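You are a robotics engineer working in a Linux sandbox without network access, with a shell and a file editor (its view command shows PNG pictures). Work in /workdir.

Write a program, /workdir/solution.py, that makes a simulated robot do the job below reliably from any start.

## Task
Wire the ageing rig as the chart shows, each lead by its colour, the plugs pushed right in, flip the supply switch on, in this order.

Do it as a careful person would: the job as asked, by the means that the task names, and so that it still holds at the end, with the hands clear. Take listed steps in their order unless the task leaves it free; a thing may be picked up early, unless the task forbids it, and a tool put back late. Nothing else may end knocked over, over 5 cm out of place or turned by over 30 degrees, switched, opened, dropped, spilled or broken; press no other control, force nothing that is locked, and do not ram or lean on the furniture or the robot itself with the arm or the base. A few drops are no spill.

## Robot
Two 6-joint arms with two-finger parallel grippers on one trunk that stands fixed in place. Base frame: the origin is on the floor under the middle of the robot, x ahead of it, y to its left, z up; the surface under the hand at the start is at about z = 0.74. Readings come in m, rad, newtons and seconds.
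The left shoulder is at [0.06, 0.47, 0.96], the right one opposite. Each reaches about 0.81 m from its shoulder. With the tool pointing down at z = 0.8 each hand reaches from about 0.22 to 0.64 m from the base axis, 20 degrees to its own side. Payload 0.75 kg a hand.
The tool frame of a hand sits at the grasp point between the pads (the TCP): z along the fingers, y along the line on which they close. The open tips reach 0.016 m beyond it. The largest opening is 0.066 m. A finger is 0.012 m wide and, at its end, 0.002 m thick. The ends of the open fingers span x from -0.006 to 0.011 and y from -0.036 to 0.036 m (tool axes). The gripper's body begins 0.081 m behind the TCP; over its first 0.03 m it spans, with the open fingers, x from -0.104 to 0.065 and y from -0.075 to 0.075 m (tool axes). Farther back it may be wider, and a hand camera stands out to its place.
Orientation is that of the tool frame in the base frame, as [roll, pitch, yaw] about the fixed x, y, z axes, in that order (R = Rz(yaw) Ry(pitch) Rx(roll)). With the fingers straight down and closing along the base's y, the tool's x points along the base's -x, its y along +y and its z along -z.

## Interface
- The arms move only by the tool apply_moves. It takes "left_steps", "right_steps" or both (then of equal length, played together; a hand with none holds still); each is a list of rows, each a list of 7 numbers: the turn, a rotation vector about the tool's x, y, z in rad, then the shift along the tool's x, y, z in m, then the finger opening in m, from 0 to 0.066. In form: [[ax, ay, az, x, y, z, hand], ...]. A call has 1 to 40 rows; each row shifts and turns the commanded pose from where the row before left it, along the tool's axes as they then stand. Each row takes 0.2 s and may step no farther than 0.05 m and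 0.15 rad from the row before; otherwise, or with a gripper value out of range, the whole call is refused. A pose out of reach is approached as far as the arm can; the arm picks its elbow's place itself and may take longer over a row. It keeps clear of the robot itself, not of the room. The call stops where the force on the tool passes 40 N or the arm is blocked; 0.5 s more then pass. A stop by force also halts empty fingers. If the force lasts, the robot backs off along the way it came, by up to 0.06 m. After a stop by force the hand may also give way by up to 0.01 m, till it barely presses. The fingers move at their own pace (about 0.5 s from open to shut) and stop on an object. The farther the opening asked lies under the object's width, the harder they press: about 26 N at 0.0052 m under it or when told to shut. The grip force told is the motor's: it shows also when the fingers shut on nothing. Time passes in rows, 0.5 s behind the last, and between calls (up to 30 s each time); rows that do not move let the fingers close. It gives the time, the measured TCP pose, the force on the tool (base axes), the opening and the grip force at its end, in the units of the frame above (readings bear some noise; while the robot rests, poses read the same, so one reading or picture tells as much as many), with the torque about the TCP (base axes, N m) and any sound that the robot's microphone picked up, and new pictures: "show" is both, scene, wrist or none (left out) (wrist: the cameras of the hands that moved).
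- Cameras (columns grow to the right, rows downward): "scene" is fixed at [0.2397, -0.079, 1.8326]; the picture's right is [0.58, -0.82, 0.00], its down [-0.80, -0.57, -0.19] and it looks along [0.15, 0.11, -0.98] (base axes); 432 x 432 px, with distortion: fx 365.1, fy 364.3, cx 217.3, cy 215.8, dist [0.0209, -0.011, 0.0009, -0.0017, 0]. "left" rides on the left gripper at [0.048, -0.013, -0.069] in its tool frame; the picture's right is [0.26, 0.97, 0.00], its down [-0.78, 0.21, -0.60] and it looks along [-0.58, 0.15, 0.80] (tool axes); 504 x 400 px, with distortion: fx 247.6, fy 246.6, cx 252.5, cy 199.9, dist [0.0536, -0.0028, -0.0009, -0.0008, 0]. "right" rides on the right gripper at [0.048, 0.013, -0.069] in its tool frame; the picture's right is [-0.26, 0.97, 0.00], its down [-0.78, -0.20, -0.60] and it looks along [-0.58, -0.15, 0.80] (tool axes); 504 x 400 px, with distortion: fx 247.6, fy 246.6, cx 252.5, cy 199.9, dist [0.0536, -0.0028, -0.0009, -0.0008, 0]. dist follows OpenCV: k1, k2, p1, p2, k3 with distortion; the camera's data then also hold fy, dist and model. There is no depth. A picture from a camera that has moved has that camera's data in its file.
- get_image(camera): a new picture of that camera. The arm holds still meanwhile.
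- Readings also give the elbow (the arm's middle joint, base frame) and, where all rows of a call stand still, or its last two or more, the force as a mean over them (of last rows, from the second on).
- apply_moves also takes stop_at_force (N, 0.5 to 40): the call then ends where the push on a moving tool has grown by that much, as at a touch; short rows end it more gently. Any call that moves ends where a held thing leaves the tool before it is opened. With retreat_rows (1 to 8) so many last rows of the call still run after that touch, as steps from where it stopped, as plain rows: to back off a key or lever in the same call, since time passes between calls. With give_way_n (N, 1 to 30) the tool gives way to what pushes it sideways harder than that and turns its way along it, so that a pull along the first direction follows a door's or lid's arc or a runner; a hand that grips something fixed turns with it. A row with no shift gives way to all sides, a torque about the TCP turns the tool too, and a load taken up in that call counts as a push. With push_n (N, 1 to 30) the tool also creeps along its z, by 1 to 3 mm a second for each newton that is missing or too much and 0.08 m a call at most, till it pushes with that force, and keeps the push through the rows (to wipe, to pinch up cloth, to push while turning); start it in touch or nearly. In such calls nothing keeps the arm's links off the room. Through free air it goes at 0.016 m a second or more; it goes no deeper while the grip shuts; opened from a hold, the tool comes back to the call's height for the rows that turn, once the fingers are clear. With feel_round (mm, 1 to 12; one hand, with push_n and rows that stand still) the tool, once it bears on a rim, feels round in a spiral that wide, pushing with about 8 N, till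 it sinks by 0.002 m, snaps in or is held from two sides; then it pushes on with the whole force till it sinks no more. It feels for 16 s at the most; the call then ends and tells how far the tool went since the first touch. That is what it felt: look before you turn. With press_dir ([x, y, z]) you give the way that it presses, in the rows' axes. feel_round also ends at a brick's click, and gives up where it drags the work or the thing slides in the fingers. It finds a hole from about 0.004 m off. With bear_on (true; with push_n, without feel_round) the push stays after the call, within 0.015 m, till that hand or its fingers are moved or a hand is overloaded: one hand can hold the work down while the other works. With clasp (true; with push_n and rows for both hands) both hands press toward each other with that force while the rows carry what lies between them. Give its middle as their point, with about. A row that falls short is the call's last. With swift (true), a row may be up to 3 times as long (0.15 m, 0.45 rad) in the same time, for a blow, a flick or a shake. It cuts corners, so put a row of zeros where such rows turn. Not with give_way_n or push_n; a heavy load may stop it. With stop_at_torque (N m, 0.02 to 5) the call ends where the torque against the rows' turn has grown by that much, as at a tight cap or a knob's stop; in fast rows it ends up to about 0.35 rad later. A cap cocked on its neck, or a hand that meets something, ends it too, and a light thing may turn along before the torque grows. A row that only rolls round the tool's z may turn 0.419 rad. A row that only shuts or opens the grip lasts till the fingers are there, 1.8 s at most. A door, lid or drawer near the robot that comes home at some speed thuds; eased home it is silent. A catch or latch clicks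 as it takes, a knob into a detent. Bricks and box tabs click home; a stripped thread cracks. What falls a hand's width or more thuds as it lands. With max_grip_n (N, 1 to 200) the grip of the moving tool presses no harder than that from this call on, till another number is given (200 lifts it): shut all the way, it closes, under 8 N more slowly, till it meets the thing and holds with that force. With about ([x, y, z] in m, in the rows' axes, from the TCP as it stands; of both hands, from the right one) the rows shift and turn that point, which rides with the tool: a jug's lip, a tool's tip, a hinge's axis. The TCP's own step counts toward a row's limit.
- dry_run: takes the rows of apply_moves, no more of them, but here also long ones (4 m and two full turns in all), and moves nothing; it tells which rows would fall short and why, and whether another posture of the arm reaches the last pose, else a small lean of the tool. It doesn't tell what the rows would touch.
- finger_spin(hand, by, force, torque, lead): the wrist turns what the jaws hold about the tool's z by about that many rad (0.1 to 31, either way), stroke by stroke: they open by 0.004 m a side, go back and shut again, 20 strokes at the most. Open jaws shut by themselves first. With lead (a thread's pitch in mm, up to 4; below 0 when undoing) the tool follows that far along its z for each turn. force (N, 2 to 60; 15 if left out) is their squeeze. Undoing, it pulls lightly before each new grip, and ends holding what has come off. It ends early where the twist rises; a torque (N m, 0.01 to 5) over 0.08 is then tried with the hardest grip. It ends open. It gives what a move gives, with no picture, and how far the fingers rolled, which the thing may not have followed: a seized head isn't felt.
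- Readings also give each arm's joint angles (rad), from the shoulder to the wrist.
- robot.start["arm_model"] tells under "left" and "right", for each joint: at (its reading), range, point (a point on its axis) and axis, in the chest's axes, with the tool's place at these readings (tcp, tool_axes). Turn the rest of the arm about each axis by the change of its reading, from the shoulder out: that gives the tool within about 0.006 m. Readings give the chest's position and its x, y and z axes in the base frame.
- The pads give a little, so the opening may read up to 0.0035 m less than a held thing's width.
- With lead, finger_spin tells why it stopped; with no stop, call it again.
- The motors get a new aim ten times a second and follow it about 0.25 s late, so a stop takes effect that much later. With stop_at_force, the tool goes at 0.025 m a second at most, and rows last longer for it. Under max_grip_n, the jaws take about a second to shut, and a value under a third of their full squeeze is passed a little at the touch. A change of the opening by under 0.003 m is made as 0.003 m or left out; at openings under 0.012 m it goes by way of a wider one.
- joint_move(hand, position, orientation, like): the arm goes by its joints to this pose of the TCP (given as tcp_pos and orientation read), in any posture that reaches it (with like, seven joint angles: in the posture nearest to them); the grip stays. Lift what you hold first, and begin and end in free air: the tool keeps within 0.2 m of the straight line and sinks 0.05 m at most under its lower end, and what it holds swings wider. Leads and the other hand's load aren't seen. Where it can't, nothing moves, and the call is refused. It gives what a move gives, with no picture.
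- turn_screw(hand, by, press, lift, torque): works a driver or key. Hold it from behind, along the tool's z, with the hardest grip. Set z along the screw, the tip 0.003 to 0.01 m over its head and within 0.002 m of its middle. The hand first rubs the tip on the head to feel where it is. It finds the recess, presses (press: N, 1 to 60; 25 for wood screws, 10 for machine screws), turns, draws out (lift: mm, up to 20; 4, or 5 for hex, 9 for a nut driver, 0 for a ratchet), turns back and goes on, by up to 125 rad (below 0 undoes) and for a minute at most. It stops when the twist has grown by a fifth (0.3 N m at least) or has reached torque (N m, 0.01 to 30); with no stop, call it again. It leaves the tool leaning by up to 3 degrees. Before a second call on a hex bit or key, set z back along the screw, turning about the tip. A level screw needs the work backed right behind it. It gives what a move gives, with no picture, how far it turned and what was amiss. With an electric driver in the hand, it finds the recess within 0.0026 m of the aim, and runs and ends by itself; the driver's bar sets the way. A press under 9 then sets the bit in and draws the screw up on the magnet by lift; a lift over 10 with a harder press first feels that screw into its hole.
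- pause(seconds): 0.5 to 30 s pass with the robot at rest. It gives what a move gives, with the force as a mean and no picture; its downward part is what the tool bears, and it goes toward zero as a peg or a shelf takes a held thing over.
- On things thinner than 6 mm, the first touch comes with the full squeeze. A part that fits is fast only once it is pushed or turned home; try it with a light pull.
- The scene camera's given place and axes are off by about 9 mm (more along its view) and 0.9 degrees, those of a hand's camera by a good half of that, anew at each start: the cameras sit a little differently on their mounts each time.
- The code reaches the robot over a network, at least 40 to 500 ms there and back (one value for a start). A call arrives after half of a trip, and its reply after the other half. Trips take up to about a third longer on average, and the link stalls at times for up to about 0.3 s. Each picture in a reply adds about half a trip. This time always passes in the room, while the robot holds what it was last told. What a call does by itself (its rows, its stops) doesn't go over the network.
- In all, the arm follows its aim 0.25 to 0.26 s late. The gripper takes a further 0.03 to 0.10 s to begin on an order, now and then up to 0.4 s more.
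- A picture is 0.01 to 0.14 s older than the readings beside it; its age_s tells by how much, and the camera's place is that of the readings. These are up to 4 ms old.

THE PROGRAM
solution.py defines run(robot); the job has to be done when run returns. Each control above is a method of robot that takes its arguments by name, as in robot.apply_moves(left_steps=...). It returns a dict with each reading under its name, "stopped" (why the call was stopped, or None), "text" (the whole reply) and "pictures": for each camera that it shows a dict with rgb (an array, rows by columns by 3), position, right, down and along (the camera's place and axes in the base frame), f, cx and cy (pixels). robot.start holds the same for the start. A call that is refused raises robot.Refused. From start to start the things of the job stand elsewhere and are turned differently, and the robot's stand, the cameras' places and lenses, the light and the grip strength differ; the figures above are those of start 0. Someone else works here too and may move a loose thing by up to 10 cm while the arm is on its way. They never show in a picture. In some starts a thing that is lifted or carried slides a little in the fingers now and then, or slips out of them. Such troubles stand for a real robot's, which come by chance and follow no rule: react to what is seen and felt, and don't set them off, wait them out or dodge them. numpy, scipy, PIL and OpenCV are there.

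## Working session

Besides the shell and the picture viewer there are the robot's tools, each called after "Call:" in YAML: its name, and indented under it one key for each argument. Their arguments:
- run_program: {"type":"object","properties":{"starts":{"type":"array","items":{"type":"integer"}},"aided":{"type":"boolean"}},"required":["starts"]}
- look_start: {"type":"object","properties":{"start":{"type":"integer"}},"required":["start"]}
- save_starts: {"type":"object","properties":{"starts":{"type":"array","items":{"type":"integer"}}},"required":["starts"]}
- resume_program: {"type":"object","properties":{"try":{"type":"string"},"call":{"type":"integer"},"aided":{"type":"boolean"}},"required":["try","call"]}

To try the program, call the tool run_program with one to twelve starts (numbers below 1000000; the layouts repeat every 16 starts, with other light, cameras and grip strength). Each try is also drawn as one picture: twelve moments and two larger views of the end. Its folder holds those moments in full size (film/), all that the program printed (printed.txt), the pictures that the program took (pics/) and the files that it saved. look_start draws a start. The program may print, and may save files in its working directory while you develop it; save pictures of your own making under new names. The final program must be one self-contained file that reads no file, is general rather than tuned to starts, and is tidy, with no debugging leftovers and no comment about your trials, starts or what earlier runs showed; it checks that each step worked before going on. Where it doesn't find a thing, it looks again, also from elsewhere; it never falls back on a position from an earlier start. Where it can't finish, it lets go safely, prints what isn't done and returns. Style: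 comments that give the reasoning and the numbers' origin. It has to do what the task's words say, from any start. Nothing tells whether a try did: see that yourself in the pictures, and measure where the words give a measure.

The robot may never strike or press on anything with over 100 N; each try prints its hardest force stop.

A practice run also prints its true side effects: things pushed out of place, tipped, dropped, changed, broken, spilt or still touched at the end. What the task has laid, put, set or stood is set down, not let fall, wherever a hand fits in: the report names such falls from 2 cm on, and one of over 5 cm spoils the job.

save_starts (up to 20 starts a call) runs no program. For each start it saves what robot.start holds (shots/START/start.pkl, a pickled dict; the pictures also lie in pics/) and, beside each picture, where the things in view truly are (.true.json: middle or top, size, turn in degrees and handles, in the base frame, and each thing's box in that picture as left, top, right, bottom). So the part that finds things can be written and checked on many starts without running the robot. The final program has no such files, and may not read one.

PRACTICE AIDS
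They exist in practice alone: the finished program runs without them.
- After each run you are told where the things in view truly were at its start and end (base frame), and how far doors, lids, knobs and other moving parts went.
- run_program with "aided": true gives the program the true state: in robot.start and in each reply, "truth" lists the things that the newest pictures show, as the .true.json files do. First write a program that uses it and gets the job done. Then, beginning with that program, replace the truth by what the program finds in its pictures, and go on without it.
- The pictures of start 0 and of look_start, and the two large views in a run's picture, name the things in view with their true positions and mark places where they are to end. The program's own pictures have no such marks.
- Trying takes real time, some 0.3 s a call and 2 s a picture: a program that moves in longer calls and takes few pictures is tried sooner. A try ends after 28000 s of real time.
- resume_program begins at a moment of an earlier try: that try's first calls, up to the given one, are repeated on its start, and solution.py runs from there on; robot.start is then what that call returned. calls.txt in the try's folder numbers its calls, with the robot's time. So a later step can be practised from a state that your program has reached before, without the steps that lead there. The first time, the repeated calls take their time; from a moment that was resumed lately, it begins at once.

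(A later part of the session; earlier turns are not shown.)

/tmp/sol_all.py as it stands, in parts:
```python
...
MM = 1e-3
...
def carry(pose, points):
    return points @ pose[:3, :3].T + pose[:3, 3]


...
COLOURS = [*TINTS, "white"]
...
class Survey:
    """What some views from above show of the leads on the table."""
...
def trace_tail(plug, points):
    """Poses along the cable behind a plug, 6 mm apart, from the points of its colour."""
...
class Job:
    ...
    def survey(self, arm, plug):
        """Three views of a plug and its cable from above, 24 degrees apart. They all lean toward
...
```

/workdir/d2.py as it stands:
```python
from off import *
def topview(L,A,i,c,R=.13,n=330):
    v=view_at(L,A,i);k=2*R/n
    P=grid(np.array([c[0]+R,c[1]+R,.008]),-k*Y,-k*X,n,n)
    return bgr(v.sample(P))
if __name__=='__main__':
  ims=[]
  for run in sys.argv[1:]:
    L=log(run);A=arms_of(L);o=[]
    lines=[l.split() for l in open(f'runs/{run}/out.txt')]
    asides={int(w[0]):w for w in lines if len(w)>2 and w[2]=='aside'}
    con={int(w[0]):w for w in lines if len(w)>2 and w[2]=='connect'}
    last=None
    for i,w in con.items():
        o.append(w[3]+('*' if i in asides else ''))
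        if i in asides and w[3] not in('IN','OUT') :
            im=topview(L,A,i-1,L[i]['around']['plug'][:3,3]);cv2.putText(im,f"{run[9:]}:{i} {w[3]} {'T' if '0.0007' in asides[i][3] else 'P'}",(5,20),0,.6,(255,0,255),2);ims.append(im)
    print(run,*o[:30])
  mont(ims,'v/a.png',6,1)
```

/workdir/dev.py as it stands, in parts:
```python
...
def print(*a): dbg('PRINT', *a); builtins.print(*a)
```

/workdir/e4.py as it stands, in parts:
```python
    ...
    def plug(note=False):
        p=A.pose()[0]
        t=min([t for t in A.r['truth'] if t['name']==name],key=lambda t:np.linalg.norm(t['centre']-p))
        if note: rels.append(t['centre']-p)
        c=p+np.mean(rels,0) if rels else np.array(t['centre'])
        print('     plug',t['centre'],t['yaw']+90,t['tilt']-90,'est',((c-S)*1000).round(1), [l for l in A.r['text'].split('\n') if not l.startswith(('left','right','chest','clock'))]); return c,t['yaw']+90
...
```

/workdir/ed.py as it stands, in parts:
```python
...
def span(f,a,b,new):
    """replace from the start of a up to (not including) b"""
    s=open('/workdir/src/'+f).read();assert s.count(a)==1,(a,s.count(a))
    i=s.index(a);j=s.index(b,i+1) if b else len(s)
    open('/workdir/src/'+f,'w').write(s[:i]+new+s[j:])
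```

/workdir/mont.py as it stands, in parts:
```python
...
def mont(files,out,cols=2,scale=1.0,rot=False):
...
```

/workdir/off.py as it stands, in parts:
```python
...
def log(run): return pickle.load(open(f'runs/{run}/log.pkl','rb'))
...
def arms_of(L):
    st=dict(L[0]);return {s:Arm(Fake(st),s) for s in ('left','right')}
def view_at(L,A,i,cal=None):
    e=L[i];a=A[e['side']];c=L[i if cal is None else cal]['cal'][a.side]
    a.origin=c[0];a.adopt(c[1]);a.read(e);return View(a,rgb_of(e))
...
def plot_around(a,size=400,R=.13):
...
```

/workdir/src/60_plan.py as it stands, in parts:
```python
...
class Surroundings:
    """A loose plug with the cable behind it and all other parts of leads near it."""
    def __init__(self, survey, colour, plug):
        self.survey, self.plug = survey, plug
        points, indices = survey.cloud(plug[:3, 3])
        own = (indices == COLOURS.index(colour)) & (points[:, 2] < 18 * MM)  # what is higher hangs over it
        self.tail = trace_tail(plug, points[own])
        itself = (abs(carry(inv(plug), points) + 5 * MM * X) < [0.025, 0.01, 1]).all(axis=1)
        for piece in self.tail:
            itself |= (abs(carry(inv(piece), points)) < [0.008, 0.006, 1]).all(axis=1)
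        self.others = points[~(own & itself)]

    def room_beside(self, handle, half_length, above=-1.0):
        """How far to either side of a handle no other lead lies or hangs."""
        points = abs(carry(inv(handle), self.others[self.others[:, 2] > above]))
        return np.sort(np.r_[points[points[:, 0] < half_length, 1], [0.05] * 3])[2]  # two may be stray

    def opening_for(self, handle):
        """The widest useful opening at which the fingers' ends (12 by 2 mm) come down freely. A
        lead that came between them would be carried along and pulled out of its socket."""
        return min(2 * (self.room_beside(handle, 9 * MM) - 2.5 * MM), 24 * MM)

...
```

```bash
cd /workdir; for s in 16 19 20 22 23 24 25 26 27 29 30 31; do python - <<E
lines=[l.split() for l in open('runs/010_start$s/out.txt')]
asides={int(w[0]):w for w in lines if len(w)>2 and w[2]=='aside'}
o=[w[3]+w[4][0]+('*' if int(w[0]) in asides else '') for w in lines if len(w)>2 and w[2]=='connect']
print($s,len(o),*o[:42])
E
done; grep -n "connect\|aside\|PRINT" runs/010_start19/out.txt | sed -n 14,40p | cut -c1-190
```

```text
16 46 INl OUTl Br 4r Cr Dr 3r* 3r* 3r* 3r* 3r* 3r* 3r* 3r* 1r Al* Ar Al* Ar Al* Ar Al* Ar* Ar* Ar* Ar* 2l* 2l 3r* 3r* 3r* 3r* 3r* 3r* 3r* 3r* 3r Ar* Ar* Ar* Ar* Ar*
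19 118 INl OUTl 1r 3r* 3r* 3r* 3r* 3r* 3r* 3r* 3r* 3r* 4r Cr* Cr Dr* Dr Br Al* Ar* Ar* Ar* Ar* Ar* Ar* Ar* Ar* Ar* Ar* Ar* Ar* Ar* Ar* Ar* Ar* 2l 3r* 3r* 3r* 3r* 3r* 3r*
20 29 INl INl OUTl Br Al* Ar 3r 2l* 2l* 2r 2r* 2l* 2l* 2l* 2l* 1r 4r Cr* Cr Dr* Dr 2l 2r* 2l* 2l* 2l* 2l* 2l* 2r
22 21 INl OUTl 3r 4r Br* Br Cr Ar 2l* 2l* 2l* 2l* 2l* 2l* 2l* 2l* 2l* Dr 1r 2r 1r
23 58 OUTl INl INl INl INl* Al* Ar* Ar* Ar* Ar* Al* Ar* Ar* Ar* Cr 3r* 3r 1r 4r Br Dr Al* Ar* Ar* Ar* Ar* Ar* Ar* Ar* Ar* 2l* 2l* 2l INl Ar* Ar* Ar* Ar* Ar* Ar* Ar* Ar*
24 111 INl INl OUTl 3r* 3r* 3r* 3r* 3r* 3r* 3r Ar* Ar* Ar* Ar* Ar* Br 2l 4r Cr* Cr 1r Dr* Dr Ar* Ar* Ar* Ar* Ar* Ar* Ar* Ar* Ar* Ar* Ar* Ar* Ar* Ar* Ar* Ar* Ar* Ar* Ar*
25 17 INl* INl OUTl Br 3r 4r Cr Dr Ar 1r Ar 2l* 2l Ar* Ar 3r* 3r
26 111 INl OUTl* OUTl Br 3r Ar 2l* 2l* 2l* 2l* 2l* 2l* 2l* 2l* 2l* 1r 1r* 1l* 1r* 1l* 4r Cr* Cr* Cr Dr 2r* 2r* 2r* 2r* 2r* 2l* 2l* 2l* 2l* 1r* 1r* 1r* 1l* 2r* 2r* 2l* 2l*
27 114 OUTl* OUTl* OUTl* OUTl* OUTl* INl* INl* INl* INl* OUTl* OUTl* OUTl* OUTl* OUTl* INl* INl* INl* INl* INl* INl* INl* INl* INl* INl OUTl* OUTl* OUTl OUTl Br Ar 2l* 2l* 2l* 2l* 2l* 2l* 2l* 2l* 2l* 1r 3r 4r
29 112 OUTl INl 3r 4r Br Cr* Cr* Cr Ar* Ar* Ar* Ar* Ar* 1r Dr Ar* Ar* Ar* Ar 2l* 2l* 2l 2l 2l* 2l* 2l* 2l* 2l* 2l* 2l* 2l* 2l* 2l* 2l* 2l* 2l* 2l* 2l* 2l* 2l* 2l* 2l*
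30 48 OUTl* OUTl* OUTl* OUTl* OUTl* INl* INl* INl* INl* INl* INl OUTl* OUTl* OUTl* OUTl* OUTl OUTl* OUTl* OUTl Br 4r Cr* Cr Ar Dr 3r* 3r* 3r 2r* 2r* 2r* 1r 2r 3r* 2r* 2r* 2r* 2r* 2r* 3r* 2r* 2l*
31 100 INl OUTl Cr 3r Br Dr 4r Ar 1r* 1r* 1r* 1r* 1r 2l* 2l* 2l* 2l* 2l* 2l* 2l* 2l* 2l* 1r* 2l* 2l* 2l* 2l* 2l* 2l* 2l* 2l* 2l* 3r 1r* 1r* 1r* 1r* 2r* 2l* 2l* 2l* 2l*
71:186 t302 connect 3 right [-0.068 -0.094  0.007] -2.8129 0.5684 0.0097 11
72:186 t302 aside (0.0007, 0.006) 0.024 [-0.034  0.002  0.     0.     0.    -0.03 ] [-0.1   -0.125  0.007] -15.0
75:201 t324 connect 3 right [-0.1   -0.126  0.007] -17.4029 0.5676 0.0086 11
76:201 t324 aside (0.0007, 0.006) 0.024 [-0.033  0.01   0.     0.     0.     0.006] [-0.13  -0.155  0.007] -30.0
79:216 t346 connect 3 right [-0.13  -0.154  0.007] -31.9969 0.5829 0.0051 12
80:216 t346 aside (0.0007, 0.006) 0.024 [-0.029  0.018  0.     0.     0.    -0.016] [-0.085 -0.125  0.007] -15.0
83:231 t369 connect 3 right [-0.084 -0.125  0.007] -15.3009 0.5628 0.0072 12
84:231 t369 aside (0.0007, 0.006) 0.024 [-0.033  0.009  0.     0.     0.     0.012] [-0.145 -0.14   0.007] -30.0
88:246 t392 connect 4 right [-0.139 -0.372  0.007] 20.2378 0.5921 0.024 14
103:270 t430 connect C right [-0.11  -0.449  0.007] -55.0417 0.5911 0.0079 16
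104:270 t430 aside (0.0007, 0.006) 0.024 [-0.019  0.028  0.     0.     0.    -0.044] [-0.085 -0.44   0.007] -45.0
107:285 t455 connect C right [-0.085 -0.44   0.007] -49.1737 0.5921 0.024 14
121:307 t489 connect D right [-0.121 -0.2    0.007] -22.7966 0.5449 0.0036 12
122:307 t489 aside (0.0007, 0.006) 0.0236 [-0.031  0.013  0.     0.     0.    -0.017] [-0.1   -0.155  0.007] 0.0
125:322 t513 connect D right [-0.098 -0.154  0.007] -0.9064 0.581 0.024 12
141:346 t552 connect B right [-0.055 -0.244  0.007] -26.5804 0.6019 0.024 11
157:371 t592 connect A left [-0.103 -0.034  0.007] -14.587 0.5251 0.024 12
158:371 t592 aside (0.0095, 0.0135) 0.024 [0. 0. 0. 0. 0. 0.] [-0.115 -0.05   0.007] 0.0
161:387 t623 connect A right [-0.116 -0.051  0.007] -7.9822 0.5037 0.0112 11
162:387 t623 aside (0.0007, 0.006) 0.024 [-0.033  0.005  0.     0.     0.     0.006] [-0.145 -0.08   0.007] -30.0
165:402 t646 connect A right [-0.144 -0.078  0.007] -29.606 0.4988 0.0111 11
166:402 t646 aside (0.0007, 0.006) 0.024 [-0.03   0.017  0.     0.     0.     0.003] [-0.19  -0.095  0.007] -45.0
169:417 t671 connect A right [-0.19  -0.097  0.007] -46.1409 0.5115 0.0105 14
170:417 t671 aside (0.0007, 0.006) 0.024 [-0.024  0.024  0.     0.     0.     0.031] [-0.145 -0.05   0.007] -15.0
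173:432 t695 connect A right [-0.145 -0.05   0.007] -14.8072 0.5042 0.01 12
174:432 t695 aside (0.0007, 0.006) 0.024 [-0.033  0.008  0.     0.     0.     0.017] [-0.19  -0.11   0.007] -45.0
178:450 t726 connect A right [-0.189 -0.11   0.007] -46.7866 0.5075 0.0105 14
```

```bash
cd /workdir; cat > d15.py <<'E'
from d2 import *
run=sys.argv[1];L=log(run);A=arms_of(L);ims=[]
for i in map(int,sys.argv[2:]):
    a=L[i]['around']
    ims+= [topview(L,A,i-1,a['plug'][:3,3],.08,400),plot_around(a,400,.08)]
    p=carry(inv(a['plug']),a['others']);m=(abs(p[:,0])<.009)&(abs(p[:,1])<.0145)
    print(i,m.sum(),np.round((p[m]+[0,0,.0065])*1e3)[:8].tolist())
mont(ims,'v/a.png',4,1)
E
python d15.py 010_start19 201 231 417 432
```

```text
201 5 [[-8.0, -7.0, 26.0], [-7.0, -6.0, 20.0], [-5.0, -7.0, 20.0], [-4.0, -7.0, 18.0], [-2.0, -6.0, 18.0]]
231 5 [[-9.0, -6.0, 20.0], [-7.0, -6.0, 20.0], [-6.0, -6.0, 18.0], [-2.0, -6.0, 18.0], [-1.0, -6.0, 18.0]]
417 16 [[-6.0, -10.0, 30.0], [-7.0, -9.0, 26.0], [-8.0, -8.0, 22.0], [-5.0, -9.0, 24.0], [-6.0, -8.0, 20.0], [-7.0, -7.0, 18.0], [-3.0, -9.0, 24.0], [-4.0, -8.0, 20.0]]
432 12 [[-8.0, -9.0, 26.0], [-8.0, -8.0, 22.0], [-6.0, -9.0, 26.0], [-7.0, -7.0, 20.0], [-5.0, -9.0, 24.0], [-5.0, -7.0, 18.0], [-4.0, -8.0, 22.0], [-2.0, -8.0, 20.0]]
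```

View /workdir/v/a.png

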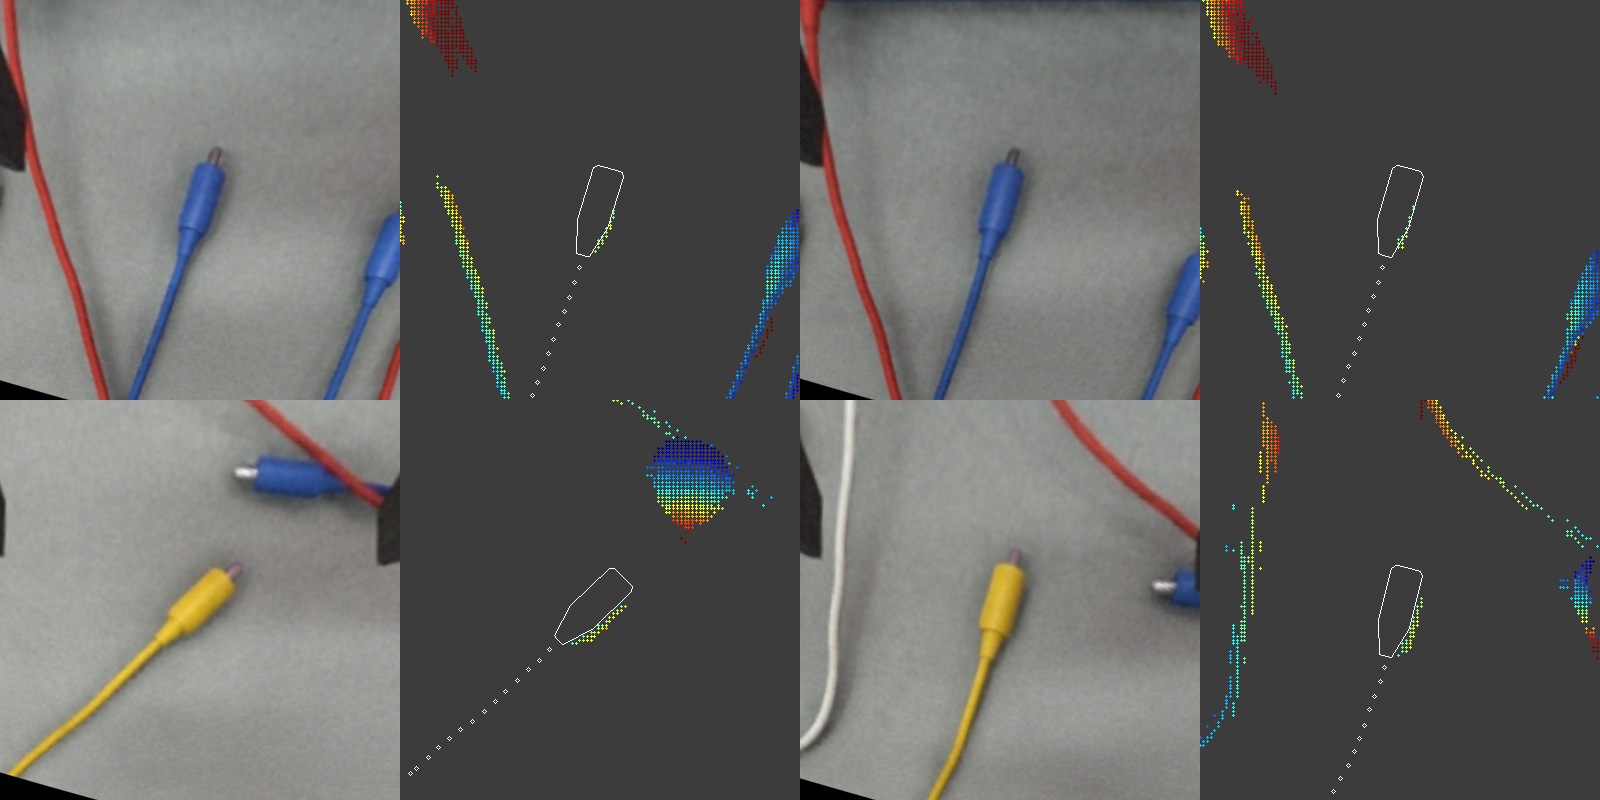

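```bash
cd /workdir; cat src/10_head.py src/20_arm.py
```

```text
"""Wire the ageing rig as its chart shows, then switch its supply on.

The motors' readings are millimetres and degrees off, while a socket takes a pin only within
about 2 mm. So each arm first finds the rig's labelled sockets and calibrates itself on them.
All later work is done in the rig's frame: the origin lies on the table under socket IN,
x points into the sockets, y to the left and z up. Lengths are in m, angles in rad unless
they are called degrees.
"""
import functools
import itertools
from collections import Counter

import cv2
import numpy as np
from numpy.linalg import inv, norm
from scipy.spatial.transform import Rotation

MM = 1e-3
X, Y, Z = np.eye(3)

# From the robot's description.
TABLE_HEIGHT = 0.74
WIDE_OPEN = 0.066
TURNING_JOINTS = [0, 1, 3, 4, 5, 6]  # the third of the seven readings is always zero

# Measured on the arm, from the shoulder out: how far friction makes each joint trail its
# aim when it turns forth or back, and its stiffness in N m / rad.
LAG_FORTH = np.array([1.5, 7, 9, 2, 3, 3]) * 1e-3
LAG_BACK = np.array([-2.5, -22, -6, -2, -3, -3]) * 1e-3
STIFFNESS = np.array([73, 250, 300, 57, 105, 20])
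# The corners of a shut finger in the tool frame, measured in the hand camera's pictures.
# The heel is the lowest point of a hand that tilts.
FINGER = MM * np.array([[8, 0, 16], [-2, 0, 16], [8, 2, 16], [-2, 2, 16],
                        [31, 0, -52], [-16, 0, -52], [31, 27, -52], [-16, 27, -52]])
FINGER_HEEL = FINGER[0]

# The rig's own dimensions, measured in pictures: each socket's place along the front, and
# the width and height of the label that stands 22 mm above it (mm).
RIG = {"OUT": (135, 34, 11.5), "IN": (0, 18.5, 15),
       "1": (-54, 10, 15), "2": (-96, 10.5, 15), "3": (-138, 11, 15), "4": (-180, 11.5, 15),
       "A": (-296, 14.5, 15), "B": (-352, 13.5, 15), "C": (-408, 14.5, 15), "D": (-464, 13.5, 15)}
SOCKET_HEIGHT = 36 * MM
SOCKETS = {name: np.array([0, size[0] * MM, SOCKET_HEIGHT]) for name, size in RIG.items()}


class Stuck(Exception):
    """A step that the job depends on cannot be done."""


# ---------------------------------------------------------------- geometry

def frame(at, axes=np.eye(3)):
    """The 4 x 4 pose with this origin and these axes (also for stacks of them)."""
    pose = np.zeros(np.shape(at)[:-1] + (4, 4))
    pose[..., :3, :3], pose[..., :3, 3], pose[..., 3, 3] = axes, at, 1
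    return pose


def twist(step):
    """The pose given by a shift and a rotation vector."""
    step = np.asarray(step, float)
    axes = Rotation.from_rotvec(step[..., 3:].reshape(-1, 3)).as_matrix()
    return frame(step[..., :3], axes.reshape(step.shape[:-1] + (3, 3)))


def gap(a, b):
    """Shift and rotation vector that take pose a to pose b, in the outer axes."""
    return np.r_[b[:3, 3] - a[:3, 3], Rotation.from_matrix(b[:3, :3] @ a[:3, :3].T).as_rotvec()]


def shifted(pose, shift, turn=(0, 0, 0)):
    return frame(pose[:3, 3] + shift, Rotation.from_rotvec(turn).as_matrix() @ pose[:3, :3])


def carry(pose, points):
    return points @ pose[:3, :3].T + pose[:3, 3]


def heading(degrees):
    return np.array([np.cos(np.radians(degrees)), np.sin(np.radians(degrees)), 0])


def posture(at, yaw=0, tilt=0, roll=0):
    """A hand's pose, in degrees from fingers-down: tilt points the fingers forward."""
    turn = Rotation.from_euler("ZXY", [yaw, roll, -tilt], degrees=True).as_matrix()
    return frame(at, turn @ np.diag([-1.0, 1, -1]))


def between(a, b, step, turn=0.12):
    """Evenly spaced poses after a, up to b."""
    way = gap(a, b)
    count = int(max(norm(way[:3]) / step, norm(way[3:]) / turn)) + 1
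    return [shifted(a, way[:3] * k / count, way[3:] * k / count) for k in range(1, count + 1)]


def grid(corner, across, down, columns, rows):
    """The points of a flat raster in space, to rectify a picture on."""
    return corner + np.arange(columns)[:, None] * across + np.arange(rows)[:, None, None] * down


def block(*ranges):
    """The corners of a block, from its ranges in mm along x, y and z."""
    return MM * np.array(list(itertools.product(*ranges)))


def grown(mask, margin):
    return cv2.dilate(mask.astype(np.uint8), np.ones((2 * margin + 1,) * 2, np.uint8)) > 0


def robust_fit(misfit, x, rounds):
    """Gauss-Newton that discounts outliers. Both x and the misfits count in standard
    deviations, so a unit prior pulls x to zero. misfit takes a stack of candidates."""
    probes = np.vstack([np.zeros(len(x)), 1e-4 * np.eye(len(x))])
    for _ in range(rounds):
        values = misfit(x + probes)
        error, slope = values[0], (values[1:] - values[0]) / 1e-4
        weighted = slope / (1 + (error / max(2.5, 3 * np.median(abs(error)))) ** 2)
        x = x - np.linalg.solve(weighted @ slope.T + np.eye(len(x)), weighted @ error + x)
    return x


# ---------------------------------------------------------------- arms and cameras

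class Arm:
    """One arm: its calibrated kinematics, its camera and its moves in the rig's frame."""

    # Standard deviations of the calibration's unknowns, from the errors that the robot's
    # description names: joint zeros, the rig's pose, the hand's and the camera's seat.
    SPREAD = np.array([0.02, 0.02, 0.02, 0.05, 0.05, 0.06,
                       0.05, 0.05, 0.004, 0.005, 0.005, 0.1,
                       0.001, 0.001, 0.001, 0.005, 0.005, 0.005,
                       0.005, 0.005, 0.007, 0.01, 0.01, 0.01])

    def __init__(self, robot, side):
        self.robot, self.side = robot, side
        self.sign = 1 if side == "left" else -1
        start = robot.start
        model = start["arm_model"][side]
        chest = frame(start["chest position"], np.transpose(start["chest axes"]))
        self.zero, self.limits, points, axes = (
            np.array(model[key], float)[TURNING_JOINTS] for key in ("at", "range", "point", "axis"))
        self.points = carry(chest, points)
        self.axes = axes @ chest[:3, :3].T / norm(axes, axis=1)[:, None]
        self.screws = np.zeros((6, 4, 4))
        self.screws[:, :3, :3] = np.cross(np.eye(3), self.axes[:, None])
        self.screws[:, :3, 3] = np.cross(self.points, self.axes)
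        self.home = chest @ frame(model["tcp"], self.square(model["tool_axes"]))

        self.grip = WIDE_OPEN
        self.lag = np.zeros(6)  # how far the motors' aim is believed to lead the joints
        self.popped = False     # whether a plug was heard to come out
        self.read(start)

        picture = start["pictures"][side]
        camera = frame(picture["position"], self.square([picture[k] for k in ("right", "down", "along")]))
        self.nominal_mount = inv(self.chain(self.q)) @ camera
        self.focal = np.array([picture["f"], picture.get("fy", picture["f"])])
        self.centre = np.array([picture["cx"], picture["cy"]])
        self.distortion = np.array(picture.get("dist", np.zeros(5)), float)

        self.origin = TABLE_HEIGHT * Z  # the rig's origin in the base frame, once it is found
        self.sightings = []             # (joint angles, socket, direction in the camera)
        self.fingertips = []            # (point on the hand, direction in the camera)
        self.adopt(np.zeros(len(self.SPREAD)))

    @staticmethod
    def square(axes):
        return Rotation.from_matrix(np.transpose(axes)).as_matrix()

    # ----- kinematics

    def links(self, q):
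        """How each link is displaced at these joint angles (also for stacks of them)."""
        angle = (q - self.zero)[..., None, None]
        turns = np.eye(4) + np.sin(angle) * self.screws + (1 - np.cos(angle)) * (self.screws @ self.screws)
        return list(itertools.accumulate(np.moveaxis(turns, -3, 0), np.matmul))

    def chain(self, q):
        """The tool's pose as the robot reckons it."""
        return self.links(q)[-1] @ self.home

    def jacobian(self, q):
        links = np.array(self.links(q))
        axes = np.einsum("jab,jb->ja", links[:, :3, :3], self.axes)
        points = np.einsum("jab,jb->ja", links[:, :3, :3], self.points) + links[:, :3, 3]
        return np.c_[np.cross(axes, (links[-1] @ self.home)[:3, 3] - points), axes].T

    def invert_chain(self, pose, q):
        """Damped Newton steps from q to the joint angles of a pose; None if there are none."""
        for _ in range(40):
            miss = gap(self.chain(q), pose)
            if norm(miss) < 5e-5:
                return q
            slope = self.jacobian(q)
            step = np.linalg.solve(slope.T @ slope + 1e-6 * np.eye(6), slope.T @ miss)
            q = q + step / max(1, abs(step).max() / 0.3)
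        return None

    def hand(self, q=None):
        """The tool's true pose in the rig's frame."""
        return self.base @ self.chain((self.q if q is None else q) + self.offsets) @ self.seat

    def joints_for(self, pose, near):
        q = self.invert_chain(inv(self.base) @ pose @ inv(self.seat), near + self.offsets)
        return None if q is None else q - self.offsets

    def usual_joints(self, pose):
        """The joint angles of a pose with the elbow up and the wrist bent down, or None."""
        ahead = (inv(self.base) @ pose)[:3, 3] - self.points[0]
        swing = np.arctan2(ahead[1], ahead[0]) * self.axes[0, 2]
        q = self.joints_for(pose, np.array([swing, 0.5, 1.5, 0, 1.2, swing]))
        return None if q is None else (q + np.pi) % (2 * np.pi) - np.pi

    def ease(self, pose):
        """How far (rad) a pose keeps from a stretched elbow, a straight wrist and the joints'
        ends; below zero the arm no longer follows its orders closely."""
        q = self.usual_joints(pose)
        if q is None:
            return -1.0
        return min(q[2] - 0.6, q[4] - 0.22, *(q - self.limits[:, 0] - 0.1), *(self.limits[:, 1] - q - 0.1))

    # ----- calibration

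    def unpack(self, x):
        x = x * self.SPREAD
        return (x[..., :6], twist(x[..., 6:12]) @ frame(-self.origin), twist(x[..., 12:18]),
                self.nominal_mount @ twist(x[..., 18:]))

    def adopt(self, x):
        self.unknowns = x
        self.offsets, self.base, self.seat, self.mount = self.unpack(x)

    def misfit(self, x):
        """By how much (in units of 0.4 mm) each seen socket and fingertip misses its ray."""
        offsets, base, seat, mount = self.unpack(x[:, None])
        q, points, rays = map(np.array, zip(*self.sightings))
        groups = [(base @ self.chain(q + offsets) @ seat @ mount, points, rays)]
        if self.fingertips:
            groups.append((mount, *map(np.array, zip(*self.fingertips))))
        misses = []
        for eye, points, rays in groups:
            seen = ((points - eye[..., :3, 3])[..., None, :] @ eye[..., :3, :3])[..., 0, :]
            misses.append((seen - rays * seen[..., 2:])[..., :2].reshape(len(x), -1))
        return np.hstack(misses) / (0.4 * MM)

    def refit(self, rounds=3):
        self.adopt(robust_fit(self.misfit, self.unknowns, rounds))

    # ----- moving

    def read(self, reply):
        self.reply = reply
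        self.popped |= self.heard("pop")
        self.opening = reply[self.side + "_gripper_width"]
        self.force = np.array(reply[self.side + "_ft_force"])
        axes = Rotation.from_euler("xyz", reply[self.side + "_orientation"]).as_matrix()
        angles = np.array(reply[self.side + "_joint angles"])[TURNING_JOINTS]
        # The tool's pose is given with more digits than the joint angles.
        finer = self.invert_chain(frame(reply[self.side + "_tcp_pos"], axes), angles)
        self.q = angles if finer is None else finer

    def send(self, aims, grip=None, rest=0, **options):
        """Aim the motors at these joint angles in turn, then stand still for some rows."""
        self.grip = self.grip if grip is None else float(grip)
        poses = [self.chain(self.q + self.lag)]
        for aim in aims:
            poses += between(poses[-1], self.chain(aim), 0.049, 0.149)  # a row's limits
        steps = [gap(np.eye(4), inv(a) @ b) for a, b in zip(poses, poses[1:])] + [np.zeros(6)] * rest
        rows = [[*step[3:].tolist(), *step[:3].tolist(), self.grip] for step in steps]
        for first in range(0, len(rows), 40):
            self.read(self.robot.apply_moves(**{self.side + "_steps": rows[first:first + 40]}, **options))
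            if self.reply["stopped"]:
                self.lag = np.zeros(6)  # a stop sets the aim to where the arm is
                return False
        if aims:
            self.lag = aims[-1] - self.q
        return True

    def path(self, a, b, step):
        """Poses on the straight line. A wide turn goes the way round that the last joint allows."""
        first, last = self.usual_joints(a), self.usual_joints(b)
        if first is None or last is None or abs(last - first)[5] < 2:
            return between(a, b, step)
        middle = frame((a + b)[:3, 3] / 2, self.hand((first + last) / 2)[:3, :3])
        return between(a, middle, step) + between(middle, b, step)

    def move(self, *goals, step=0.04, **options):
        """Go through free air by these poses, aiming each joint ahead by what friction will
        take. Tells whether the hand got there, but for the usual sag."""
        q, lag, aims = self.q, self.lag, []
        for a, b in zip((self.hand(),) + goals, goals):
            for pose in self.path(a, b, step):
                then = self.joints_for(pose, q)
                if then is not None:
                    # A joint that turns back by 3 mrad has to cross all its friction.
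                    lag = np.clip(lag + 10 * (then - q), LAG_BACK, LAG_FORTH)
                    q = then
                    aims.append(q + lag)
        done = self.send(aims, **options)
        if done:
            # Reckoning from the reading, not from the order, makes the next move correct this one.
            self.lag = lag
        return done and norm(gap(self.hand(), goals[-1])[:3]) < 0.02

    def look(self, *goals, rest=2, **options):
        """Move and take a picture. It is up to 0.14 s old, so the arm has to rest first."""
        if not self.move(*goals, rest=rest, show="wrist", **options):
            self.send([], rest=rest, show="wrist")
        return View(self, self.reply["pictures"][self.side]["rgb"])

    def heard(self, sound):
        return any(line.startswith("heard") and sound in line for line in self.reply["text"].splitlines())


class View:
    """A hand camera's picture with the joint angles that it was taken at."""

    def __init__(self, arm, rgb):
        self.arm, self.q, self.opening = arm, arm.q, arm.opening
        self.rgb = np.asarray(rgb, np.float32)

    @property
    def hand(self):
        return self.arm.hand(self.q)

    @property
    def eye(self):
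        return self.hand @ self.arm.mount

    def project(self, points):
        seen = carry(inv(self.eye), points)
        depth = np.maximum(seen[..., 2], 0.1 * norm(seen, axis=-1))  # keeps what is behind out
        x, y = seen[..., 0] / depth, seen[..., 1] / depth
        k1, k2, p1, p2, k3 = self.arm.distortion
        r = np.minimum(x * x + y * y, 2)  # the lens model ends at the picture's corners
        radial = 1 + r * (k1 + r * (k2 + r * k3))
        bent = np.stack([x * radial + 2 * p1 * x * y + p2 * (r + 2 * x * x),
                         y * radial + 2 * p2 * x * y + p1 * (r + 2 * y * y)], -1)
        return bent * self.arm.focal + self.arm.centre

    def direction(self, point):
        """The direction to a point, in the camera's axes and at unit depth."""
        seen = carry(inv(self.eye), point)
        return seen / seen[2]

    def sample(self, points, image=None):
        pixels = self.project(points).astype(np.float32)
        return cv2.remap(self.rgb if image is None else image, pixels, None, cv2.INTER_LINEAR)

    def pixel_size(self, point):
        return norm(point - self.eye[:3, 3]) / self.arm.focal[0]

    def covered(self, corners, margin=3):
        """The pixels that a convex solid covers, with a margin in pixels."""
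        mask = np.zeros(self.rgb.shape[:2], np.uint8)
        cv2.fillConvexPoly(mask, cv2.convexHull(self.project(corners).round().astype(np.int32)), 1)
        return grown(mask, margin)

    def finger(self, sign, share=1.0):
        """The corners of a finger, or of this share of its length."""
        corners = np.r_[FINGER[:4], FINGER[:4] + share * (FINGER[4:] - FINGER[:4])]
        return carry(self.hand, (corners + self.opening / 2 * Y) * [1, sign, 1])
```

```bash
cd /workdir; cp -r src src_010; python - <<'E'
from ed import *
span('src/60_plan.py','        own = (indices == COLOURS.index(colour)) & (points','    def room_beside','''        own, low = indices == COLOURS.index(colour), points[:, 2] < 18 * MM
        self.tail = trace_tail(plug, points[own & low])
        # What is higher hangs over the plug, unless two views see it just in line with the plug.
        in_line = sum(self.covers(eye + (points - eye) * (eye[2] - 5 * MM) / (eye[2] - points[:, 2:]))
                      for eye in (sight.view.eye[:3, 3] for sight in survey.sights))
        self.others = points[~(own & (low & self.covers(points) | (in_line >= 2)))]

    def covers(self, points):
        """Which points lie on the plug or its cable, seen from above."""
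        inside = (abs(carry(inv(self.plug), points) + 5 * MM * X) < [0.025, 0.01, 1]).all(axis=1)
        for piece in self.tail:
            inside |= (abs(carry(inv(piece), points)) < [0.008, 0.006, 1]).all(axis=1)
        return inside

''')
E
cat ed.py; sed -n 76,105p src/60_plan.py
cat > d16.py <<'E'
from d2 import *
CH=dict(OUT='white',IN='white');CH.update({'1':'red','B':'red','2':'yellow','A':'yellow','3':'blue','D':'blue','4':'green','C':'green'})
def events(run,maxn=40):
    L=log(run);A=arms_of(L)
    lines=[l.split() for l in open(f'runs/{run}/out.txt')]
    asides={int(w[0]):w for w in lines if len(w)>2 and w[2]=='aside'}
    con={int(w[0]):w for w in lines if len(w)>2 and w[2]=='connect'}
    for i,w in list(con.items())[:maxn]:
        I=[k for k in range(i-6,i+1) if L[k]['tag'].startswith(('survey','<listcomp>')) and L[k]['pictures']][-3:]
        yield L,A,i,w,I,i in asides
if __name__=='__main__':
  ims=[]
  for run in sys.argv[1:]:
    o=[]
    for L,A,i,w,I,aside in events(run,26):
        if not aside and float(w[-2])>.017: o.append(w[3]);continue
        sv=Survey([view_at(L,A,k) for k in I],[]);a=Surroundings(sv,CH[w[3]],L[i]['around']['plug']);op=a.opening_for(a.plug)
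        o.append(f"{w[3]}({float(w[-2])*1e3:.0f}>{op*1e3:.0f})")
        if op<.017:
            im=topview(L,A,I[-1],a.plug[:3,3],.07,200);cv2.putText(im,f"{run[9:]}:{i} {w[3]} {op*1e3:.0f}",(5,15),0,.5,(255,0,255),2);ims+=[im,plot_around(a,200,.07)]
    print(run[9:],*o)
  mont(ims[:80],'v/a.png',10,1)
E
time python d16.py 010_start{16,19,20,22,23,24}
```

```text
def sub(f,*pairs):
    s=open('/workdir/src/'+f).read()
    for a,b in zip(pairs[::2],pairs[1::2]):
        assert s.count(a)==1,(f,a,s.count(a))
        s=s.replace(a,b)
    open('/workdir/src/'+f,'w').write(s)
def span(f,a,b,new):
    """replace from the start of a up to (not including) b"""
    s=open('/workdir/src/'+f).read();assert s.count(a)==1,(a,s.count(a))
    i=s.index(a);j=s.index(b,i+1) if b else len(s)
    open('/workdir/src/'+f,'w').write(s[:i]+new+s[j:])

LEAD_LENGTH = 0.41  # between the plugs' sleeves
LEAD_SPAN = 0.37    # it is too stiff to be pulled straighter than this


class Surroundings:
    """A loose plug with the cable behind it and all other parts of leads near it."""

    def __init__(self, survey, colour, plug):
        self.survey, self.plug = survey, plug
        points, indices = survey.cloud(plug[:3, 3])
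        own = (indices == COLOURS.index(colour)) & (points[:, 2] < 18 * MM)  # what is higher hangs over it
        self.tail = trace_tail(plug, points[own])
        itself = (abs(carry(inv(plug), points) + 5 * MM * X) < [0.025, 0.01, 1]).all(axis=1)
        for piece in self.tail:
            itself |= (abs(carry(inv(piece), points)) < [0.008, 0.006, 1]).all(axis=1)
        self.others = points[~(own & itself)]

    def room_beside(self, handle, half_length, above=-1.0):
        """How far to either side of a handle no other lead lies or hangs."""
        points = abs(carry(inv(handle), self.others[self.others[:, 2] > above]))
        return np.sort(np.r_[points[points[:, 0] < half_length, 1], [0.05] * 3])[2]  # two may be stray

    def opening_for(self, handle):
        """The widest useful opening at which the fingers' ends (12 by 2 mm) come down freely. A
        lead that came between them would be carried along and pulled out of its socket."""
        return min(2 * (self.room_beside(handle, 9 * MM) - 2.5 * MM), 24 * MM)

    def way_out(self):
        """How far the plug has to be drawn back before it is lifted, to leave behind what lies on its nose."""
16 IN OUT B 4 C D 3(8>8) 3(8>8) 3(9>9) 3(9>9) 3(7>7) 3(7>7) 3(8>8) 3(9>9) 1 A(24>24) A(15>15) A(24>24) A(15>15) A(24>24) A(15>15) A(24>24) A(13>13) A(12>12) A(11>11) A(11>11)
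19 IN OUT 1 3(7>7) 3(9>9) 3(8>8) 3(10>9) 3(8>8) 3(10>10) 3(9>9) 3(5>5) 3(7>7) 4 C(8>8) C D(4>4) D B A(24>24) A(11>11) A(11>11) A(10>10) A(10>10) A(10>11) A(8>8) A(10>11)
20 IN IN OUT B A(9>9) A 3 2(10>9) 2(9>9) 2(7>7) 2(24>24) 2(9>9) 2(10>10) 2(12>12) 2(10>10) 1 4 C(7>7) C D(2>2) D 2(-3>-3) 2(5>5) 2(11>11) 2(-4>-4) 2(10>10)
22 IN OUT 3 4 B(8>8) B C A 2(7>7) 2(9>9) 2(8>8) 2(9>9) 2(12>12) 2(9>9) 2(12>12) 2(12>12) 2(10>10) D 1 2 1
23 OUT IN(3>3) IN(2>2) IN(1>1) IN(2>2) A(24>24) A(14>14) A(5>5) A(13>13) A(10>10) A(24>24) A(14>14) A(12>12) A(14>14) C 3(9>9) 3 1 4 B D A(3>3) A(10>10) A(10>10) A(14>14) A(10>9)
24 IN IN OUT 3(11>11) 3(9>9) 3(9>9) 3(8>9) 3(8>8) 3(7>7) 3 A(10>11) A(10>10) A(10>10) A(10>10) A(10>10) B 2 4 C(8>8) C 1 D(2>2) D A(-2>-2) A(6>6) A(8>8)Traceback (most recent call last):
  File "<stdin>", line 2, in <module>
  File "/workdir/ed.py", line 9, in span
    s=open('/workdir/src/'+f).read();assert s.count(a)==1,(a,s.count(a))
      ~~~~^^^^^^^^^^^^^^^^^^^
FileNotFoundError: [Errno 2] No such file or directory: '/workdir/src/src/60_plan.py'

real	4m24.486s
user	4m23.491s
sys	0m0.650s
```

```bash
cd /workdir; python - <<'E'
from ed import *
span('60_plan.py','        own = (indices == COLOURS.index(colour)) & (points','    def room_beside','''        own, low = indices == COLOURS.index(colour), points[:, 2] < 18 * MM
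        self.tail = trace_tail(plug, points[own & low])
        # What is higher hangs over the plug, unless two views see it just in line with the plug.
        in_line = sum(self.covers(eye + (points - eye) * (eye[2] - 5 * MM) / (eye[2] - points[:, 2:]))
                      for eye in (sight.view.eye[:3, 3] for sight in survey.sights))
        self.others = points[~(own & (low & self.covers(points) | (in_line >= 2)))]

    def covers(self, points):
        """Which points lie on the plug or its cable, seen from above."""
        inside = (abs(carry(inv(self.plug), points) + 5 * MM * X) < [0.025, 0.01, 1]).all(axis=1)
        for piece in self.tail:
            inside |= (abs(carry(inv(piece), points)) < [0.008, 0.006, 1]).all(axis=1)
        return inside

''')
E
sed -i "s#mont(ims\[:80\],'v/a.png',10,1)#mont(ims[:80],'v/%s.png'%sys.argv[1][9:],10,1)#" d16.py
export OMP_NUM_THREADS=1; (python d16.py 010_start{16,19,20,22,23,24} > o1.txt &  python d16.py 010_start{25,26,27,29,30,31} > o2.txt; wait); cat o1.txt o2.txt
```

```text
16 IN OUT B 4 C D 3(8>24) 3(8>24) 3(9>24) 3(9>24) 3(7>24) 3(7>24) 3(8>24) 3(9>24) 1 A(24>24) A(15>24) A(24>24) A(15>24) A(24>24) A(15>24) A(24>24) A(13>24) A(12>24) A(11>24) A(11>24)
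19 IN OUT 1 3(7>24) 3(9>24) 3(8>24) 3(10>24) 3(8>24) 3(10>24) 3(9>24) 3(5>24) 3(7>24) 4 C(8>24) C D(4>5) D B A(24>24) A(11>24) A(11>24) A(10>24) A(10>24) A(10>24) A(8>24) A(10>24)
20 IN IN OUT B A(9>24) A 3 2(10>24) 2(9>24) 2(7>24) 2(24>24) 2(9>24) 2(10>24) 2(12>24) 2(10>24) 1 4 C(7>24) C D(2>3) D 2(-3>-3) 2(5>5) 2(11>24) 2(-4>-4) 2(10>24)
22 IN OUT 3 4 B(8>8) B C A 2(7>24) 2(9>24) 2(8>24) 2(9>24) 2(12>24) 2(9>24) 2(12>24) 2(12>24) 2(10>24) D 1 2 1
23 OUT IN(3>19) IN(2>19) IN(1>19) IN(2>19) A(24>24) A(14>24) A(5>17) A(13>24) A(10>24) A(24>24) A(14>24) A(12>24) A(14>24) C 3(9>24) 3 1 4 B D A(3>3) A(10>24) A(10>24) A(14>24) A(10>24)
24 IN IN OUT 3(11>24) 3(9>24) 3(9>24) 3(8>24) 3(8>24) 3(7>24) 3 A(10>24) A(10>24) A(10>24) A(10>24) A(10>24) B 2 4 C(8>24) C 1 D(2>2) D A(-2>-2) A(6>14) A(8>24)
25 IN(0>24) IN OUT B 3 4 C D A(9>24) 1 A(6>8) 2(9>24) 2 A(4>5) A 3(-5>-5) 3
26 IN OUT(3>24) OUT B 3 A 2(9>24) 2(9>24) 2(8>24) 2(10>24) 2(8>24) 2(8>24) 2(9>24) 2(8>24) 2(10>24) 1(-0>15) 1(2>18) 1(2>2) 1(24>24) 1(8>24) 4 C(8>24) C(7>24) C D 2(11>24)
27 OUT(0>24) OUT(0>24) OUT(0>24) OUT(-0>24) OUT(-0>24) IN(1>24) IN(-1>24) IN(0>24) IN(1>24) OUT(-0>24) OUT(0>24) OUT(1>24) OUT(0>24) OUT(1>24) IN(1>24) IN(0>24) IN(0>24) IN(1>24) IN(0>24) IN(-0>24) IN(1>24) IN(0>24) IN(-1>24) IN OUT(6>24) OUT(4>24)
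29 OUT IN 3 4 B C(6>24) C(8>24) C A(10>24) A(9>24) A(12>24) A(10>24) A(10>24) 1 D A(10>24) A(10>24) A(9>24) A 2(8>24) 2(7>24) 2(8>24) 2(9>24) 2(9>24) 2(7>24) 2(9>24)
30 OUT(1>24) OUT(1>24) OUT(0>24) OUT(2>24) OUT(0>24) IN(2>24) IN(1>24) IN(1>24) IN(0>24) IN(1>24) IN OUT(5>24) OUT(4>24) OUT(4>24) OUT(5>24) OUT OUT(4>24) OUT(5>24) OUT B 4 C(7>24) C A D 3(-4>-4)
31 IN OUT C 3 B D 4 A 1(24>24) 1(8>24) 1(7>24) 1(7>24) 1(9>-4) 2(9>24) 2(9>24) 2(12>24) 2(9>24) 2(10>24) 2(9>24) 2(12>24) 2(10>24) 2(12>24) 1(9>19) 2(8>24) 2(10>24) 2(8>24)
```

```bash
cd /workdir; python -c "
import cv2,numpy as np
a,b=cv2.imread('v/16.png'),cv2.imread('v/25.png');cv2.imwrite('v/a.png',np.vstack([a,b]))"
```

```text
(no output)
```

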